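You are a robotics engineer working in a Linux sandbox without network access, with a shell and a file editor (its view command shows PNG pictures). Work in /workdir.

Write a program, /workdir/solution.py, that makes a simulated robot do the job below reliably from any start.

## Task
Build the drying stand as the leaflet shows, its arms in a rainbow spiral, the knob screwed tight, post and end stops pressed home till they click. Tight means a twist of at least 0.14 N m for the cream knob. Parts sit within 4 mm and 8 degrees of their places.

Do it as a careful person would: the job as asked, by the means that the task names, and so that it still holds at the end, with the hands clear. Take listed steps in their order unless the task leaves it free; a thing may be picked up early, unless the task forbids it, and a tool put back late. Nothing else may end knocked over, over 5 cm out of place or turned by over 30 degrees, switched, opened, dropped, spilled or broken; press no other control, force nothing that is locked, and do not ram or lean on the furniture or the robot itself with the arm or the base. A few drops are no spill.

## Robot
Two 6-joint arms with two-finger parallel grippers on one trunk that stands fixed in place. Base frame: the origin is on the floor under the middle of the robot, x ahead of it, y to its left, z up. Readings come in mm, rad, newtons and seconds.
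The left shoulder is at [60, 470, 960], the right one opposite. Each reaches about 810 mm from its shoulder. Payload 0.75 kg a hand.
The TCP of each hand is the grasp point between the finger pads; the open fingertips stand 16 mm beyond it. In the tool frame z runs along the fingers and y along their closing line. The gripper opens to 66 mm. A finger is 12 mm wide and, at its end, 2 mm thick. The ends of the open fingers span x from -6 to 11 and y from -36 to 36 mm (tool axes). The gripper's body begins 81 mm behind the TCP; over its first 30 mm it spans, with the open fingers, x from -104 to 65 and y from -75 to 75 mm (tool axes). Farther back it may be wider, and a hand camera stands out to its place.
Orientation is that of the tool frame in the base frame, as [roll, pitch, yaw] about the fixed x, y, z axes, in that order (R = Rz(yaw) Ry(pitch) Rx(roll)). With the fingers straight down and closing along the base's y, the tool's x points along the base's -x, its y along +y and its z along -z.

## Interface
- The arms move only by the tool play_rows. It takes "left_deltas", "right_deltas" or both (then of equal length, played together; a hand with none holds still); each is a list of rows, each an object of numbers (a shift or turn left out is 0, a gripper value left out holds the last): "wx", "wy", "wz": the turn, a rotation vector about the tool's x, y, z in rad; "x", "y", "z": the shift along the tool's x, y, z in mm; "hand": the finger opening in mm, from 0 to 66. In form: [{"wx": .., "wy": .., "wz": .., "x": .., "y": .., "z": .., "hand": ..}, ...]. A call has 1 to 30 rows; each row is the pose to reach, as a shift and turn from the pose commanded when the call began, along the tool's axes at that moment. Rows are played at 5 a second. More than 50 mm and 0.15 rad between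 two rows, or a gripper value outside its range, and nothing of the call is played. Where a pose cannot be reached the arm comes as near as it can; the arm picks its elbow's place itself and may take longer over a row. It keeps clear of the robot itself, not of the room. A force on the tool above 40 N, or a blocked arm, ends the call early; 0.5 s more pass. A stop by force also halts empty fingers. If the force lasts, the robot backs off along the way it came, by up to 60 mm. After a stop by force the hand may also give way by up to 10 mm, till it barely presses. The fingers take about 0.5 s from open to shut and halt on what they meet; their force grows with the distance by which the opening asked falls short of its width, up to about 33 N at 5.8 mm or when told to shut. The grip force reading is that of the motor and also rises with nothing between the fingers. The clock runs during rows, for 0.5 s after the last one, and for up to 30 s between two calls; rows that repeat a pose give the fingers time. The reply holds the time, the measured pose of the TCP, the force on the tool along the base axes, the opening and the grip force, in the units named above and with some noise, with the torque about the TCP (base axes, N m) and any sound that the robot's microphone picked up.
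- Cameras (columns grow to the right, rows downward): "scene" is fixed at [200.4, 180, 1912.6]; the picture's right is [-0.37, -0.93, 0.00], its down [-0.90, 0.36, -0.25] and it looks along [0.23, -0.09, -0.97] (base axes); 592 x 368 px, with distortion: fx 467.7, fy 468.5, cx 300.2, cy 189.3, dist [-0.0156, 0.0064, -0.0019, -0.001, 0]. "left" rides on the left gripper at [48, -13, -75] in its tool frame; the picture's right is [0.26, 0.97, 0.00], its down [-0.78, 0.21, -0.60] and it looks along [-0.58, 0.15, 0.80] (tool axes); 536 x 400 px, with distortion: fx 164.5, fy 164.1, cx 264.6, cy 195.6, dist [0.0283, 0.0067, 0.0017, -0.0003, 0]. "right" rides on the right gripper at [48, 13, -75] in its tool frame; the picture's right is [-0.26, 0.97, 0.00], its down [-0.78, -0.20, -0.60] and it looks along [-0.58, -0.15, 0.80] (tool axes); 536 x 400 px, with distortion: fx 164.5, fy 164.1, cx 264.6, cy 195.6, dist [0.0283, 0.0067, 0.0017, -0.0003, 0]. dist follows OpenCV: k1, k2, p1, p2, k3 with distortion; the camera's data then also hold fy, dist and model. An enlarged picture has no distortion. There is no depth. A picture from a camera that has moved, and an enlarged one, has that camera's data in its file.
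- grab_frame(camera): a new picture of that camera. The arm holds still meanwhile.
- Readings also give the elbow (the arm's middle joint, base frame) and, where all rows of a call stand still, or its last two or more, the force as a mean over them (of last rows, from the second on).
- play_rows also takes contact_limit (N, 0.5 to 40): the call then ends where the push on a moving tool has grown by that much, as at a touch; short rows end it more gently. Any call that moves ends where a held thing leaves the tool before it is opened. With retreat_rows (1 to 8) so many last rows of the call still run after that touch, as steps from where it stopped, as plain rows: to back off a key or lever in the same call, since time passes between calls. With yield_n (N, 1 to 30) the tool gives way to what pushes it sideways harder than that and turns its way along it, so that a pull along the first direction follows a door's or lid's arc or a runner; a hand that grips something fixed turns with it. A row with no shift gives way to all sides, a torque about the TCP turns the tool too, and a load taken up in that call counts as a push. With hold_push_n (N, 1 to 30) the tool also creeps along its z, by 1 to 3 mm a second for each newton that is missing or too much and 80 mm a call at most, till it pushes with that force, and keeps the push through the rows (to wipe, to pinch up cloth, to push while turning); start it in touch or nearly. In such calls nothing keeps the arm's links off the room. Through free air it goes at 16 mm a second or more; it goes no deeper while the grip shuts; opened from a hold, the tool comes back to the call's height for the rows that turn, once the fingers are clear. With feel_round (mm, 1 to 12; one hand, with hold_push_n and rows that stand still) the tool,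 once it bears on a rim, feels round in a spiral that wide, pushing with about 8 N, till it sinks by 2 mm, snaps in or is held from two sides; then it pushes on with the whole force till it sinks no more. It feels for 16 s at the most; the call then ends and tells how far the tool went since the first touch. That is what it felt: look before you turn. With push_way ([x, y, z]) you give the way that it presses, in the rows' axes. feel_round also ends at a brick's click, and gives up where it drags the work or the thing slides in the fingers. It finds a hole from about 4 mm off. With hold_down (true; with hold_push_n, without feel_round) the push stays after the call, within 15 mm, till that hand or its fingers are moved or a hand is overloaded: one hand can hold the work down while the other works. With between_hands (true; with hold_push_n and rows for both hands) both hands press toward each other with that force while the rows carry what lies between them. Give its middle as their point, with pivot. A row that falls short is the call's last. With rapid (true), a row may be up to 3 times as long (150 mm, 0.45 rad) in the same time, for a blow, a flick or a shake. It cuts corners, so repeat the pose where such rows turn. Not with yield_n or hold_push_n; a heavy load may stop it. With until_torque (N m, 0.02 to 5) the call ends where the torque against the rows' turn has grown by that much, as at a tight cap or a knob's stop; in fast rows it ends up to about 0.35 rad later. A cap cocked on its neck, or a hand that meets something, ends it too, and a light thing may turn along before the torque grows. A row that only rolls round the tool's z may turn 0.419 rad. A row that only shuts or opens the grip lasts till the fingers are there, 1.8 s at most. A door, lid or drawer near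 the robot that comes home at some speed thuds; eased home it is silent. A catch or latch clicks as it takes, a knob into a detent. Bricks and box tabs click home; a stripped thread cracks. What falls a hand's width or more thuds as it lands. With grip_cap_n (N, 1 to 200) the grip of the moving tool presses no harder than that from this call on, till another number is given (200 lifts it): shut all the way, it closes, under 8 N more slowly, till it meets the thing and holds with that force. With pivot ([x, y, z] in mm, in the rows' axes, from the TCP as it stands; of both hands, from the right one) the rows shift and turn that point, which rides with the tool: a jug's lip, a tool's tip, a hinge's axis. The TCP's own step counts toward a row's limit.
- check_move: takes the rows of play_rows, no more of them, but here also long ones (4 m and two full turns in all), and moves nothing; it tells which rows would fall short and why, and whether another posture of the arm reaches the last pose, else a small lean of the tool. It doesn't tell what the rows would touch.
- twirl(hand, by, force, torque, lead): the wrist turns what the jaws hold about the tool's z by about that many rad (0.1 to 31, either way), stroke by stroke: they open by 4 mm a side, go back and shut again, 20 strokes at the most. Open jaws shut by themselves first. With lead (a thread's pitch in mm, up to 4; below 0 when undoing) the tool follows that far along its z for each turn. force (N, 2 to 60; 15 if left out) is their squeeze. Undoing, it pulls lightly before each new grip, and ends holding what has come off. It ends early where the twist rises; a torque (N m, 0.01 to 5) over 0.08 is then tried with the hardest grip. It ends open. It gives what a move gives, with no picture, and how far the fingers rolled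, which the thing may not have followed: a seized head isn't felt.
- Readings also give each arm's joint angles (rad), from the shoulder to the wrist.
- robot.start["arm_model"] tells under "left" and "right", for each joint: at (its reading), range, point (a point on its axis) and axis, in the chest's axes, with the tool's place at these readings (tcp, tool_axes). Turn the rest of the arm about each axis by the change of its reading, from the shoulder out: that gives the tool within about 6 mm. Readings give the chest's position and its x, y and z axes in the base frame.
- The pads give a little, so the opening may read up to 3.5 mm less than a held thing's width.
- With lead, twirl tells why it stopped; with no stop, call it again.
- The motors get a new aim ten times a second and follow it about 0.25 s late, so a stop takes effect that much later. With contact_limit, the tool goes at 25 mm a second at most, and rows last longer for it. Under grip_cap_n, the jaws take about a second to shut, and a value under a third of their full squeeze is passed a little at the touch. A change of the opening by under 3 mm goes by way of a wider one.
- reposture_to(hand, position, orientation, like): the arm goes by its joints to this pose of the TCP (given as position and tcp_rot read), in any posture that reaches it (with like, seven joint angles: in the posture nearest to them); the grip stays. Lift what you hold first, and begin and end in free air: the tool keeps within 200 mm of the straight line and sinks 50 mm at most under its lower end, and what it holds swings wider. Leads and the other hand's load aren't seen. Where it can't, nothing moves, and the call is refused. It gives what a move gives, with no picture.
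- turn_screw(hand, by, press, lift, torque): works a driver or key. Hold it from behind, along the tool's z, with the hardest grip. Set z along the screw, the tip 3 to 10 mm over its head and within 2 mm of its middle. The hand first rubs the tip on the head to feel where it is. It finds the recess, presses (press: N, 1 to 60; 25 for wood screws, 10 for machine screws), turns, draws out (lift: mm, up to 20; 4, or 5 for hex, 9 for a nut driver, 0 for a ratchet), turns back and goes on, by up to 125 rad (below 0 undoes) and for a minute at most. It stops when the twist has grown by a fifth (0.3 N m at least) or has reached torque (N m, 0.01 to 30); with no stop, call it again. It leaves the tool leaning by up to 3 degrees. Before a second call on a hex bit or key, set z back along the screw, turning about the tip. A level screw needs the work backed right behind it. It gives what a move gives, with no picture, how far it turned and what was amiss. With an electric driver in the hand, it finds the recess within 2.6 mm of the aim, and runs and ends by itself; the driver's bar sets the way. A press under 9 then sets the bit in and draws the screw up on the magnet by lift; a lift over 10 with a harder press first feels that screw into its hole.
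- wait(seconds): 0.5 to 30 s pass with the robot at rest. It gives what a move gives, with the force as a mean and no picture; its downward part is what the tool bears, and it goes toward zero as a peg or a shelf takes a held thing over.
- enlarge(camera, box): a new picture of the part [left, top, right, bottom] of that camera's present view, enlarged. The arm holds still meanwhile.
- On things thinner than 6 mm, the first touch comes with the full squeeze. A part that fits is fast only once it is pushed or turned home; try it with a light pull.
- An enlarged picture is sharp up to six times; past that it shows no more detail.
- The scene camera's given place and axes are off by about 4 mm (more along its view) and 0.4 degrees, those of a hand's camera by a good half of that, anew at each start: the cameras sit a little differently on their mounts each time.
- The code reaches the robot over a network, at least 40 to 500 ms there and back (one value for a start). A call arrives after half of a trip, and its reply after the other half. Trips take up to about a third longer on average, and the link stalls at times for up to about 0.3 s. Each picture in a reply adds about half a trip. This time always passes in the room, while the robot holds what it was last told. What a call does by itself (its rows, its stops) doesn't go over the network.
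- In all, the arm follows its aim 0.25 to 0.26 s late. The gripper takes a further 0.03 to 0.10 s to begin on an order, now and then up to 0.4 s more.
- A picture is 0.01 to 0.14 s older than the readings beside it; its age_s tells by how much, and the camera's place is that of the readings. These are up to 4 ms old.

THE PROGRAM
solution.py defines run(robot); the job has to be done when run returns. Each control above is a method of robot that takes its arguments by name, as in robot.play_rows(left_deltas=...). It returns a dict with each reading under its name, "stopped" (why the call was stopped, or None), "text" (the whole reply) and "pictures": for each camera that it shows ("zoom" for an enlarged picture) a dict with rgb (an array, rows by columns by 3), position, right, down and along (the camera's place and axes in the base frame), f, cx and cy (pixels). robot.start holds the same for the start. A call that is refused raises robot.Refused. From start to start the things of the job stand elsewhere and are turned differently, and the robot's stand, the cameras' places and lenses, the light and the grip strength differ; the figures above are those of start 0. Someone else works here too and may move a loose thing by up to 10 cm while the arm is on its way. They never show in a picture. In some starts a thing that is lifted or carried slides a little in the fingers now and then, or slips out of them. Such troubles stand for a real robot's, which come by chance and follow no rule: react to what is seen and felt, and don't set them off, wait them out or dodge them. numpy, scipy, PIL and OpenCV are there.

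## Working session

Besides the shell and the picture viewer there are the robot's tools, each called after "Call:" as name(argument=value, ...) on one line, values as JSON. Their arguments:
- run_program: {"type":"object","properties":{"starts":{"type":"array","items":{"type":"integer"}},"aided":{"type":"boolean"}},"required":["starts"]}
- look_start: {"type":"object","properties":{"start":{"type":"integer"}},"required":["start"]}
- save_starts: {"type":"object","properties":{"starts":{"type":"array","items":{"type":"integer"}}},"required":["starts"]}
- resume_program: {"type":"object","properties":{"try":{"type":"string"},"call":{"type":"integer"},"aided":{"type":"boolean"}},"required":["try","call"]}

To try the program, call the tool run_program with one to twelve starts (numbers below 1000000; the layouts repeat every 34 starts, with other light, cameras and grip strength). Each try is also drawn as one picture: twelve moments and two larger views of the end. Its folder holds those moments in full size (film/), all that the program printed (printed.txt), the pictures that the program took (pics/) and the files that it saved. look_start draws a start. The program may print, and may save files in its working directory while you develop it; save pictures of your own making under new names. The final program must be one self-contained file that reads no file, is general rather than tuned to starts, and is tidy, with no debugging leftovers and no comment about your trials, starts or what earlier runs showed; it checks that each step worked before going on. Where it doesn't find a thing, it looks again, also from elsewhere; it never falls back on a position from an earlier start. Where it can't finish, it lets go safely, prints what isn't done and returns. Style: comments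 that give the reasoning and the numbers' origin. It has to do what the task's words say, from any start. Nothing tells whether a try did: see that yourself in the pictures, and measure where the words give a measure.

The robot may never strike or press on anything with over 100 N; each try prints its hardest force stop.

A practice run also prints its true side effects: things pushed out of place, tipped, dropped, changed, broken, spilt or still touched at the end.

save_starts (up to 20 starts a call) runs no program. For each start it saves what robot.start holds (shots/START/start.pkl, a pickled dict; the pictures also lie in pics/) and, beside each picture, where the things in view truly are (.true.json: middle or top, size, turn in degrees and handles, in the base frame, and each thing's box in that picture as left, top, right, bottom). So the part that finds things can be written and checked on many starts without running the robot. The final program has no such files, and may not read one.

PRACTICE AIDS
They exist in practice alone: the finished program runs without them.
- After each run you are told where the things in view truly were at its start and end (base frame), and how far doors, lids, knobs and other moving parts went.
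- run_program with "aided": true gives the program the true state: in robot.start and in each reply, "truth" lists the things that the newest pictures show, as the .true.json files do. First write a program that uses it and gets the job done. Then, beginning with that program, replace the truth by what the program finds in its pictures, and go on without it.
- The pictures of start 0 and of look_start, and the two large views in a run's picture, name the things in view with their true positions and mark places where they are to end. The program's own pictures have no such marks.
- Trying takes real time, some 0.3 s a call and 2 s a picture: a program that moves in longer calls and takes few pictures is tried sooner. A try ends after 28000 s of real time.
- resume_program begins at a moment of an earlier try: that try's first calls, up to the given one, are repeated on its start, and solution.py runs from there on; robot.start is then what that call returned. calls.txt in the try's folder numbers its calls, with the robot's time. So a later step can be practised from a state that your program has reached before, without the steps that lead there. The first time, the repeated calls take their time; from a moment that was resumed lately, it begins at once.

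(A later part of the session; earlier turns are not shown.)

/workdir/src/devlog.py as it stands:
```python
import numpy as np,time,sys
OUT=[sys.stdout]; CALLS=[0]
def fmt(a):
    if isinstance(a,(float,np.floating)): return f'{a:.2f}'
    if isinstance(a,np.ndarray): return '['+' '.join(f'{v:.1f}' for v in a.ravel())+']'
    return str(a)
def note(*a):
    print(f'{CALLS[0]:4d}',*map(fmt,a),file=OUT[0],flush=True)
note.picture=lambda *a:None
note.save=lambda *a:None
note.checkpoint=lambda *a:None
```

```bash
cd /workdir; ./kl 051 | grep -v -E "look_at|hold |lookout|CHECK|closed" | awk '/enter/{n++; last=$0; next} {if(n){print "   enter x" n; n=0}; print}' | cut -c1-110
```

```text
 716 RESUMED /workdir/dev/ck/050_start0_716.npy 0.30
 716 fetch orange arm's stop 0.09 None
 729   base 0.58 0.58 [-2.3 3.7 1.0 [-0.1 -0.2 -2.7
 732   base 0.54 0.53 [-1.7 3.2 -0.2 [-0.1 -0.1 -2.7
   enter x7
 740    lower [1.6 1.2 -3.8 [-2.3 -1.0 -1.9 [0.3 0.7 3.5
 740    press [1.6 1.2 -3.8 [-2.3 -1.0 -1.9 [0.3 0.7 3.5 0
 741 REPLY play_rows None ['heard: pop'
 741    press [1.7 0.6 -8.1 [0.0 0.0 0.0 [-5.6 -1.0 1.4 0
 742    press [1.7 0.7 -10.3 [0.2 -0.2 0.1 [-6.6 0.8 1.3 0
 743 REPLY play_rows None ['heard: snap'
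 743    press [1.4 0.6 -12.9 [0.3 -0.0 0.2 [-5.3 2.2 3.3 1
 747   seated [0.8 1.1 -2.3 0.6 -0.6 0.6
 747 fetch yellow arm's stop 1.37 None
 761   base 0.20 0.20 [-0.7 0.6 0.9 [-0.0 -0.2 -7.0
 764   base 0.19 0.22 [-1.6 3.8 4.7 [-0.0 -0.2 -7.0
   enter x13
 779    lower [0.4 -0.8 -2.7 [-0.4 0.1 -0.7 [0.3 -0.2 3.2
 779    press [0.4 -0.8 -2.7 [-0.4 0.1 -0.7 [0.3 -0.2 3.2 0
 780    press [0.8 -1.4 -4.5 [0.2 0.6 -0.2 [-4.2 0.9 1.0 0
 781    press [1.9 -2.1 -4.9 [-0.3 0.8 -2.1 [-3.1 0.0 3.2 0
 782    press [1.1 -3.2 -7.6 [0.1 0.8 -1.5 [-4.9 0.4 2.3 0
 783    press [1.0 -3.4 -10.0 [-0.1 0.8 -1.6 [-4.5 1.5 2.1 0
 784    press [2.1 -3.8 -11.5 [-0.2 0.5 -1.6 [-3.4 0.6 3.6 0
 785    press [3.5 -3.9 -12.7 [-1.3 0.0 -2.9 [-2.7 1.0 4.3 0
 786    press [4.0 -4.7 -14.3 [-0.7 0.1 -2.5 [-4.8 0.6 5.7 0
 791 Traceback (most recent call last):
  File "/workdir/dev/harness.py", line 49, in run
    import script; script.script(job)
                   ~~~~~~~~~~~~~^^^^^
  File "/workdir/dev/script.py", line 5, in script
    job.mount(P[s)
    ~~~~~~~~~^^^^^^
  File "/workdir/src/i_job.py", line 386, in mount
    ~~~~~~~~~~~~^^^^^^^^^^
    raise Trouble(f"the {part.name} is not where it was")
a_geometry.Trouble: the yellow arm's stop is not where it was

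 791 END real 188 clock 1166.10
```

```bash
cd /workdir; wc src/*.py dev/harness.py dev/kn.py; cat src/a_geometry.py src/b_arm.py
```

```text
    78    312   2231 src/a_geometry.py
   174   1165   8774 src/b_arm.py
   196   1329  10576 src/c_shapes.py
   162   1215   9387 src/d_views.py
    11     32    395 src/devlog.py
   158   1137   9170 src/e_finding.py
   186   1255   9878 src/f_world.py
   213   1513  11736 src/g_planning.py
   218   1344  11458 src/h_hand.py
   387   2593  21714 src/i_job.py
    52    158   2944 dev/harness.py
    43    118   2577 dev/kn.py
  1878  12171 100840 total
import functools
import itertools

import cv2
import numpy as np
from scipy.optimize import linear_sum_assignment
from scipy.spatial import ConvexHull
from scipy.spatial.distance import cdist
from scipy.spatial.transform import Rotation

DEG = np.pi / 180
UP = np.array([0.0, 0.0, 1.0])

from devlog import note  # dev


class Trouble(Exception):
    """A step did not work out; the caller looks again and tries anew."""


# ------------------------------------------------------------------ poses
# A pose is a 4 x 4 matrix (mm). These helpers also take stacks of poses.

def turn(axis, angle):
    """The pose that turns about x (0), y (1) or z (2)."""
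    angle = np.asarray(angle, float)
    pose = np.tile(np.eye(4), angle.shape + (1, 1))
    i, j = (axis + 1) % 3, (axis + 2) % 3
    pose[..., i, i] = pose[..., j, j] = np.cos(angle)
    pose[..., j, i] = np.sin(angle)
    pose[..., i, j] = -np.sin(angle)
    return pose


def shift(x=0.0, y=0.0, z=0.0):
    pose = np.tile(np.eye(4), np.broadcast(x, y, z).shape + (1, 1))
    pose[..., 0, 3], pose[..., 1, 3], pose[..., 2, 3] = x, y, z
    return pose


def inv(pose):
    back = np.swapaxes(pose, -1, -2).copy()
    back[..., 3, :3] = 0
    back[..., :3, 3] = -(back[..., :3, :3] @ pose[..., :3, 3:])[..., 0]
    return back


def carry(pose, points):
    """Points given in the pose's own frame, in the outer frame."""
    return np.atleast_2d(points) @ np.swapaxes(pose[..., :3, :3], -1, -2) + pose[..., None, :3, 3]


def twist(six):
    """The pose for a shift and a rotation vector."""
    pose = shift(*six[:3])
    pose[:3, :3] = cv2.Rodrigues(np.array(six[3:], float))[0]
    return pose


def untwist(pose):
    return np.concatenate([pose[..., :3, 3], Rotation.from_matrix(pose[..., :3, :3]).as_rotvec()], -1)


def heading(pose):
    return np.arctan2(pose[1, 0], pose[0, 0])


def lean(pose):
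    return np.arccos(np.clip(pose[2, 2], -1, 1))


def wrap(angle, period=2 * np.pi):
    return (angle + period / 2) % period - period / 2


def pointing(bearing, tilt, roll=0.0):
    """Fingers down, then swung by tilt towards the bearing. With no roll, the camera is behind them."""
    return turn(2, bearing) @ turn(1, np.pi - np.asarray(tilt)) @ turn(2, roll)
from a_geometry import *

# -------------------------------------------------------------------- arms
# Link lengths and joint ranges are those of robot.start["arm_model"]. The left arm counts
# three of its joints the other way round; here both are counted like the right one.
SHOULDER = {"left": np.array([60.0, 470.0, 960.0]), "right": np.array([60.0, -470.0, 960.0])}
SENSE = {"left": np.array([-1, 1, 1, -1, 1, -1]), "right": np.ones(6)}
UPPER_ARM, FOREARM, HAND_LENGTH = np.array([60.0, 300.0]), 300.0, 199.8
# Kept some degrees inside the ranges. The wrist stays bent: straight, it has no sideways motion.
LOWEST = np.array([-100, -70, 22, -165, 16, -165]) * DEG
HIGHEST = np.array([100, 66, 165, 165, 120, 165]) * DEG
# A joint rests behind its aim by its friction, and below it by its sag for each 300 mm of
# lever that the hand's weight has on it (rad; the aim less the reading, moving either way).
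FRICTION = np.array([4.0, 9.5, 7.0, 2.0, 2.0, 4.5]) / 1000
SAG = np.array([0.0, 11.5, 9.0, 0.0, 0.0, 0.0]) / 1000
# The motors' torque for each radian of lag (N mm), from the force readings beside that lag.
STIFFNESS = np.array([70, 200, 230, 88, 122, 21]) * 1000.0
# Spread of what the readings miss: joint zeros, the base's place and tilt, the camera's
# mount, and the links' bending under the hand's weight.
ERROR_SPREAD = np.r_[[0.03] * 6, [2.0] * 3, [0.012] * 2, [2.5] * 3, [0.004] * 3, [0.006] * 4]


def links(q):
    """The frames of the six joints and of the TCP, seen from the shoulder."""
    q = np.moveaxis(q, -1, 0)
    frames = [turn(2, q[0])]
    for step in (turn(1, q[1]), shift(UPPER_ARM[0], 0, UPPER_ARM[1]) @ turn(1, q[2] - np.pi / 2),
                 shift(FOREARM) @ turn(0, q[3]), turn(1, q[4]), turn(0, q[5]),
                 shift(HAND_LENGTH) @ turn(1, np.pi / 2)):
        frames.append(frames[-1] @ step)
    return frames


def jacobian(q, point):
    """How a point of the tool moves (rows 0 to 2) and the tool turns (3 to 5) with each joint."""
    frames = links(q)
    place = carry(frames[6], point)[..., 0, :]
    axes = np.stack([f[..., :3, i] for f, i in zip(frames, (2, 1, 1, 0, 1, 0))], -1)
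    arms = np.stack([place - f[..., :3, 3] for f in frames[:6]], -1)
    return np.concatenate([np.cross(axes, arms, axis=-2), axes], -2)


def levers(q):
    """The lever of the hand's weight on each joint, in units of 300 mm."""
    return jacobian(q, [-12.0, 0.0, -130.0])[..., 2, :] / 300


def joints_for(pose, branch=1):
    """Joint angles for poses seen from the shoulder; NaN where they are out of reach."""
    wrist = pose[..., :3, 3] - HAND_LENGTH * pose[..., :3, 2]
    far, upper = np.linalg.norm(wrist, axis=-1), np.linalg.norm(UPPER_ARM)
    crank = np.arctan2(*UPPER_ARM)
    with np.errstate(invalid="ignore"):
        at_shoulder = np.arccos((upper ** 2 + far ** 2 - FOREARM ** 2) / (2 * upper * far))
        at_elbow = np.arccos((upper ** 2 + FOREARM ** 2 - far ** 2) / (2 * upper * FOREARM))
    q0 = np.arctan2(wrist[..., 1], wrist[..., 0])
    q1 = np.arctan2(np.hypot(wrist[..., 0], wrist[..., 1]), wrist[..., 2]) - at_shoulder - crank
    q2 = np.pi - at_elbow + crank
    m = inv(turn(2, q0) @ turn(1, q1 + q2 - np.pi / 2)) @ pose @ turn(1, -np.pi / 2)
    return np.stack([q0, q1, q2, np.arctan2(branch * m[..., 1, 0], -branch * m[..., 2, 0]),
                     branch * np.arccos(np.clip(m[..., 0, 0], -1, 1)),
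                     np.arctan2(branch * m[..., 0, 1], branch * m[..., 0, 2])], -1)


def between(a, b, pace=1.0):
    """Joint angles from a to b, in rows within the 50 mm and 0.15 rad that a row may have."""
    poses = links(np.linspace(a, b, 11))[6]
    steps = untwist(inv(poses[:-1]) @ poses[1:])
    rows = 10 * (np.linalg.norm(steps.reshape(-1, 2, 3), axis=2) / [47, 0.14]).max()
    count = max(int(np.ceil(rows / pace)), 1)
    return a + np.arange(1, count + 1)[:, None] / count * (b - a)


class Arm:
    """One arm: its readings, what they miss (errors), and moves that allow for its soft joints."""

    def __init__(self, robot, side):
        self.robot, self.side = robot, side
        self.errors = np.zeros(len(ERROR_SPREAD))
        self.bias, self.clicks = np.zeros(6), 0
        self.read(robot.start)
        self.aim = self.q.copy()
        self.mount = inv(self.as_read) @ camera_pose(robot.start["pictures"][side])

    def read(self, reply):
        side = self.side
        self.as_read = shift(*reply[side + "_position"])
        self.as_read[:3, :3] = Rotation.from_euler("xyz", reply[side + "_tcp_rot"]).as_matrix()
        # The pose is given more finely than the joint angles are.
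        rough = np.delete(reply[side + "_joint angles"], 2) * SENSE[side]
        fine = joints_for(shift(*-SHOULDER[side]) @ self.as_read, 1 if rough[4] > 0 else -1)
        self.q = fine if np.all(np.abs(fine - rough) < 0.02) else rough
        self.opening = reply[side + "_opening"]
        self.force = np.array(reply.get(side + "_mean force", reply[side + "_force"]))
        self.moment = np.array(reply[side + "_moment"])
        self.said = reply.get("text", "")
        self.clicks += any(sound in line for line in self.said.splitlines() if line.startswith("heard")
                           for sound in ("snap", "click"))

    def base(self, errors):
        return shift(*SHOULDER[self.side]) @ twist(np.r_[errors[6:11], 0])

    def tool(self, q=None, errors=None):
        """Where the tool truly is at these readings."""
        q = self.q if q is None else q
        errors = self.errors if errors is None else errors
        return self.base(errors) @ links(q + errors[:6] + np.r_[0, errors[17:], 0] * levers(q))[6]

    def lens(self, errors=None):
        """The camera in the tool's frame."""
        return twist((self.errors if errors is None else errors)[11:17]) @ self.mount

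    def solve(self, pose):
        """The readings at which the tool truly has this pose; NaN where it can't."""
        q = joints_for(inv(self.base(self.errors)) @ pose) - self.errors[:6]
        q = q - np.r_[0, self.errors[17:], 0] * levers(q)
        return np.where(((q >= LOWEST) & (q <= HIGHEST)).all(-1, keepdims=True), q, np.nan)

    def rest(self, q):
        """The aim about which the joints rest at q."""
        return q + SAG * levers(q) + self.bias

    def lag(self, q, force, point):
        """How far the aim must lead for this point of the tool to press with this force."""
        return np.asarray(force, float) @ jacobian(q, point)[..., :3, :] / STIFFNESS

    def rows(self, aims, opening=None):
        steps = inv(links(self.aim)[6]) @ links(np.atleast_2d(aims))[6]
        rows = [dict(zip(("x", "y", "z", "wx", "wy", "wz"), step)) for step in untwist(steps).tolist()]
        if opening is not None:
            rows[0]["hand"] = float(opening)
        return rows

    def play(self, aims, opening=None, **options):
        """Give the motors these aims, one a row. Returns why the rows were stopped, or None."""
        aims = np.concatenate([between(a, b) for a, b in itertools.pairwise([self.aim, *np.atleast_2d(aims)])])
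        for first in range(0, len(aims), 30):
            part = aims[first:first + 30]
            reply = self.robot.play_rows(**{self.side + "_deltas": self.rows(part, opening)}, **options)
            if self.played(reply, part[-1]):
                return reply["stopped"] or "the arm fell short"
        return None

    def follow(self, path, opening=None, **options):
        """Bring the readings along this path: each joint's aim leads it by its friction."""
        lead, aims = np.zeros(6), []
        for a, b in itertools.pairwise([self.q, *path]):
            lead = np.clip(lead + (b - a) / 0.002, -1, 1)
            aims.append(self.rest(b) + lead * FRICTION)
        return self.play(aims + aims[-1:], opening, **options)

    def played(self, reply, aim):
        """Take in a reply. After a stop the robot has dropped the aim for the measured pose."""
        self.read(reply)
        cut = bool(reply["stopped"]) or np.abs(self.q - aim)[:3].max() > 0.3
        self.aim = (self.q if cut else aim).copy()
        return cut

    def reposture(self, q):
        """A move to a pose given outright, after which the aim is known again."""
        pose = shift(*SHOULDER[self.side]) @ links(q)[6]
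        reply = self.robot.reposture_to(
            hand=self.side, position=pose[:3, 3].tolist(),
            orientation=Rotation.from_matrix(pose[:3, :3]).as_euler("xyz").tolist(),
            like=np.insert(q * SENSE[self.side], 2, 0).tolist())
        self.bias[:] = 0
        self.played(reply, q)


def camera_pose(picture):
    pose = shift(*picture["position"])
    u, _, v = np.linalg.svd(np.c_[picture["right"], picture["down"], picture["along"]])
    pose[:3, :3] = u @ v
    return pose
```

```bash
cd /workdir; cat src/h_hand.py
```

```text
from g_planning import *

# ------------------------------------------------- moving, looking, holding
PARKED = shift(330, -560, 1050) @ pointing(-20 * DEG, 0)  # for the right hand
MIRROR = np.diag([1.0, -1, 1, 1])


class Hand(Planner):
    def __init__(self, robot, side, world):
        super().__init__(robot, side, world)
        self.wide = View(robot.start["pictures"][side], self)

    def own(self, pose):
        """A pose for the right hand, mirrored if this is the left."""
        return pose if self.side == "right" else MIRROR @ pose @ MIRROR

    def move(self, path, opening=None, free=True, **options):
        if not np.isfinite(path).all():
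            raise Trouble("a pose is out of reach")
        moved = np.abs(path[-1] - self.q) > 3 * FRICTION
        stopped = self.follow(path, opening, **options)
        note("   move", self.side, len(path), (path[-1] - self.q) * 1000, "bias", self.bias * 1000, self.force)  # dev
        self.checked(stopped)
        if free:
            self.bias += 0.4 * moved * np.clip(path[-1] - self.q, -0.03, 0.03)

    def travel(self, goal, opening=None):
        """Go to these readings by a free way, halting at its corners so as not to cut them."""
        if not np.isfinite(goal).all():
            raise Trouble("a pose is out of reach")
        corners = self.route(goal, max(self.opening, opening or 0))
        self.move(np.concatenate([[*between(a, b, 0.7 if self.load else 0.9), b]
                                  for a, b in itertools.pairwise([self.q, *corners])]), opening)

    def glide(self, pose, step=10, **options):
        """Go to a tool pose in a straight line, step mm a row."""
        now = self.tool()
        way = untwist(inv(now) @ pose)
        rows = int(max(np.linalg.norm(way[:3]) / step, np.linalg.norm(way[3:]) / 0.08)) + 1
        self.move(self.solve(np.array([now @ twist(way * (k + 1) / rows) for k in range(rows)])), **options)

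    def nudge(self, way, point):
        """Shift a point of the tool by a few mm with the three big joints. They move in jerks of
        1 to 2 mm, so the aims go 80 % of the way; a joint that is to stay is eased. The wrist
        jerks by 3 mm and is left alone."""
        step = np.linalg.solve(jacobian(self.q, point)[:3, :3], way)
        sense, lag = np.sign(step) * (np.abs(step) > 0.0009), (self.aim - self.rest(self.q))[:3]
        lead = np.where(sense == 0, 0.7 * lag, sense * np.maximum(0.8 * FRICTION[:3], sense * lag) + 0.8 * step)
        self.checked(self.play([self.aim + np.r_[lead - lag, 0, 0, 0]] * 2))

    def settle(self, pose, point, tolerance):
        """Bring a point of the tool to where this pose has it."""
        for _ in range(7):
            miss = (carry(pose, point) - carry(self.tool(), point))[0]
            note("   settle", miss)  # dev
            if np.hypot(*miss[:2]) < tolerance and abs(miss[2]) < max(tolerance, 1.3):
                return
            self.nudge(np.clip(miss, -6, 6), point)

    def overreach(self, point):
        """How far (mm) the aim lies beyond the tool, friction apart: it presses with some 1.5 N a mm."""
        lag = self.aim - self.rest(self.q)
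        return jacobian(self.q, point)[:3] @ (lag - np.clip(lag, -FRICTION, FRICTION))

    def checked(self, stopped):
        if stopped:
            raise Trouble(f"the {self.side} hand was stopped: {stopped}")

    def fingers(self, opening, **options):
        self.play([self.aim] * 3, opening, **options)

    def park(self):
        self.travel(self.solve(self.own(PARKED)), 0)

    def picture(self, points=None):
        """A picture enlarged round these points, or of the whole view."""
        return View(self.snap(None if points is None else self.box_round(points)), self)

    def box_round(self, points):
        pixels, size = self.wide.pixels(carry(inv(self.tool() @ self.lens()), points)), self.wide.size
        low, high = np.clip(pixels.min(0), 0, size), np.clip(pixels.max(0), 0, size)
        half = size / 2 * np.clip(((high - low) / size).max(), 1 / 6, 0.9)
        middle = np.clip((low + high) / 2, half, size - half)
        return np.r_[middle - half, middle + half].round().astype(int).tolist()

    def snap(self, box=None):
        if box is None:
            return self.robot.grab_frame(camera=self.side)["pictures"][self.side]
        return self.robot.enlarge(camera=self.side, box=box)["pictures"]["zoom"]

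    def sees(self, tool, points):
        """Would the camera see these points from this tool pose, past the fingers and their load?"""
        camera = tool @ self.lens()
        near = carry(inv(camera), points)
        screens = [(fingers_shape(self.opening), tool)] + ([(self.load.shape, tool @ self.grip)] if self.load else [])
        return (self.wide.within(self.wide.pixels(near), 8).all() and near[:, 2].min() > 15
                and not any(shape.hides(carry(inv(pose), points), (inv(pose) @ camera)[:3, 3]).any() for shape, pose in screens))

    def look_round(self, place, distance, count=3):
        """Pictures of a place's surroundings from several sides."""
        views, stations = [], []
        for _ in range(count):
            stations.append(self.vantage(place, distance, stations))
            self.travel(stations[-1], None if self.load else 0)
            views += [self.picture(), self.picture(ball(place, 0.5 * distance))]
        return views

    def look_at(self, part, views, search=3.0):
        """Take one more picture of a part that is not held, and fit its pose to all of them."""
        views.append(self.picture(ball(part.middle, part.shape.radius + 2 * search + 2)))
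        tip = 1 / part.shape.radius
        motion, share, last = refine(views, [(part.shape, part.pose)], shift(*part.middle),
                                     [4, 4, 2, 0.01 + tip / 4, 0.01 + tip / 4, 0.06],
                                     np.array([1, 1, 0.5, 0.003, 0.003, 0.01]) * search,
                                     self.world.others(part, around=part.middle))
        note("  look_at", part.name, share, last, carry(motion, part.middle)[0] - part.middle, untwist(motion)[3:] / DEG)  # dev
        note.picture(views[-1], [(part.shape, motion @ part.pose)], part.name)  # dev
        if last < 0.45:
            part.state = "lost"
            raise Trouble(f"the {part.name} is not where it was")
        part.pose = motion @ part.pose

    def grab(self, part, grasp):
        """Shut the fingers on a part, looking at it again and again on the way in."""
        width, views = WIDTHS[part.kind], []
        self.travel(self.solve(part.pose @ grasp @ shift(z=-STAND_OFF)), width + 20)
        self.look_at(part, views)
        self.glide(part.pose @ grasp @ shift(z=-28))
        self.look_at(part, views, 1.5)
        self.glide(part.pose @ grasp, 6, free=False)
        self.settle(part.pose @ grasp, TIP, 1.5 if part.kind != "foot" else 3)
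        self.look_at(part, views, 1.0)
        self.fingers(0)
        note("  closed", self.opening)  # dev
        if not width - 5 < self.opening < width + 3 or self.opening < 0.3:
            self.fingers(width + 20)
            self.glide(self.tool() @ shift(z=-40))
            raise Trouble(f"the fingers missed the {part.name}")
        self.load, part.state, self.grip = part, "held", inv(self.tool()) @ part.pose
        self.grip[1, 3] -= (self.grip @ grasp)[1, 3]  # the fingers have centred it

    def take(self, part, grasp):
        self.grab(part, grasp)
        self.glide(self.raised(self.tool(), LIFT), 8)
        self.check_hold()

    def drag(self, goal):
        """Slide the held foot straight to the goal. That takes some 12 N. The aim leads by half of
        it, as the foot slips on in jerks; what is still missing then is added."""
        now = self.tool() @ self.grip
        way, angle = goal[:3, 3] - now[:3, 3], wrap(heading(goal) - heading(now))
        length = np.hypot(*way[:2]) + 1e-6
        shares = np.linspace(0, 1, int(max(length / 10, abs(angle) / 0.04)) + 2)
        path = self.solve(shift(*np.outer(way, shares)) @ shift(*now[:3, 3]) @ turn(2, angle * shares)
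                          @ shift(*-now[:3, 3]) @ self.tool())
        self.move(path + self.lag(path, np.r_[way[:2] / length * 6, 3], TIP), free=False)
        missing = (goal - self.tool() @ self.grip)[:2, 3] @ way[:2] / length
        note("   drag", way, angle / DEG, self.force, self.opening, missing)  # dev
        if missing > 6:
            more = self.solve(shift(*way / length * min(missing, 25)) @ self.tool()) - self.q
            self.play(self.aim + np.outer([0.3, 0.6, 0.9, 0.9], np.nan_to_num(more)))
        self.play([self.rest(self.q)] * 2)

    def read_socket(self, foot):
        """Find how the foot's hexagon is turned, from a close picture of it."""
        middle = carry(foot.pose, [0, 0, BOSS_HEIGHT])[0]
        view = self.picture(ball(middle, 24))
        fits = []
        for pose in foot.pose @ turn(2, np.arange(-24, 25, 12) * DEG):
            motion, share, _ = refine([view], [(SHAPES["socket"], pose)], shift(*middle), [2, 2, 0.5, 1e-3, 1e-3, 0.2],
                                      [1, 1, 0.2, 0, 0, 0.08])
            fits.append((share, motion @ pose))
        share, pose = max(fits, key=lambda f: f[0])
        note("  socket", [(round(s, 2), round(heading(p) / DEG, 1)) for s, p in fits])  # dev
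        note.picture(view, [(SHAPES["socket"], pose)], "socket")  # dev
        foot.pose = foot.pose @ turn(2, heading(inv(foot.pose) @ pose))

    def check_hold(self, view=None):
        """See how the part sits in the fingers."""
        part = self.load
        view = view or self.picture(ball(carry(self.tool() @ self.grip, part.shape.edges[::9, :3]), 6))
        tool = self.tool(view.q)
        motion, share, _ = refine([view], [(part.shape, tool @ self.grip)], tool @ shift(*TIP),
                                  [2, 1.5, 2, 0.02, 0.06, 0.02], [1.5, 1.5, 1.5, 0.01, 0.03, 0.01],
                                  self.world.others(around=tool[:3, 3]))
        note("  hold", part.name, share, untwist(inv(tool) @ motion @ tool) / [1, 1, 1, DEG, DEG, DEG], self.opening)  # dev
        note.picture(view, [(part.shape, motion @ tool @ self.grip)], "hold")  # dev
        self.grip = inv(tool) @ motion @ tool @ self.grip
        part.pose = tool @ self.grip

    def let_go(self, state):
        """Ease off, open the fingers and draw them back."""
        part = self.load
        part.pose, part.state, self.load = self.tool() @ self.grip, state, None
        self.fingers(WIDTHS[part.kind] + 14)
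        self.glide(self.tool() @ shift(z=-40), 8)

    def put(self, goals, cost=0.0):
        """Set the held part down on the table in one of these poses."""
        part = self.load
        plan = self.plan(part, goals, LIFT, cost=cost)
        if not plan:
            raise Trouble(f"no place is in reach for the {part.name}")
        self.travel(self.solve(shift(z=LIFT) @ plan[2] @ inv(self.grip)))
        self.check_hold()
        self.glide(shift(z=7) @ plan[2] @ inv(self.grip))
        self.glide(shift(z=-2) @ plan[2] @ inv(self.grip), 3, free=False)
        self.let_go("loose")
        part.pose = plan[2]
        self.look_at(part, [])


TIP = np.array([0.0, 0.0, 10.0])  # the middle of the pads


def ball(points, radius):
    """Points that span the room within radius of the given ones."""
    return (np.atleast_2d(points)[:, None] + radius * np.r_[np.eye(3), -np.eye(3)]).reshape(-1, 3)
```

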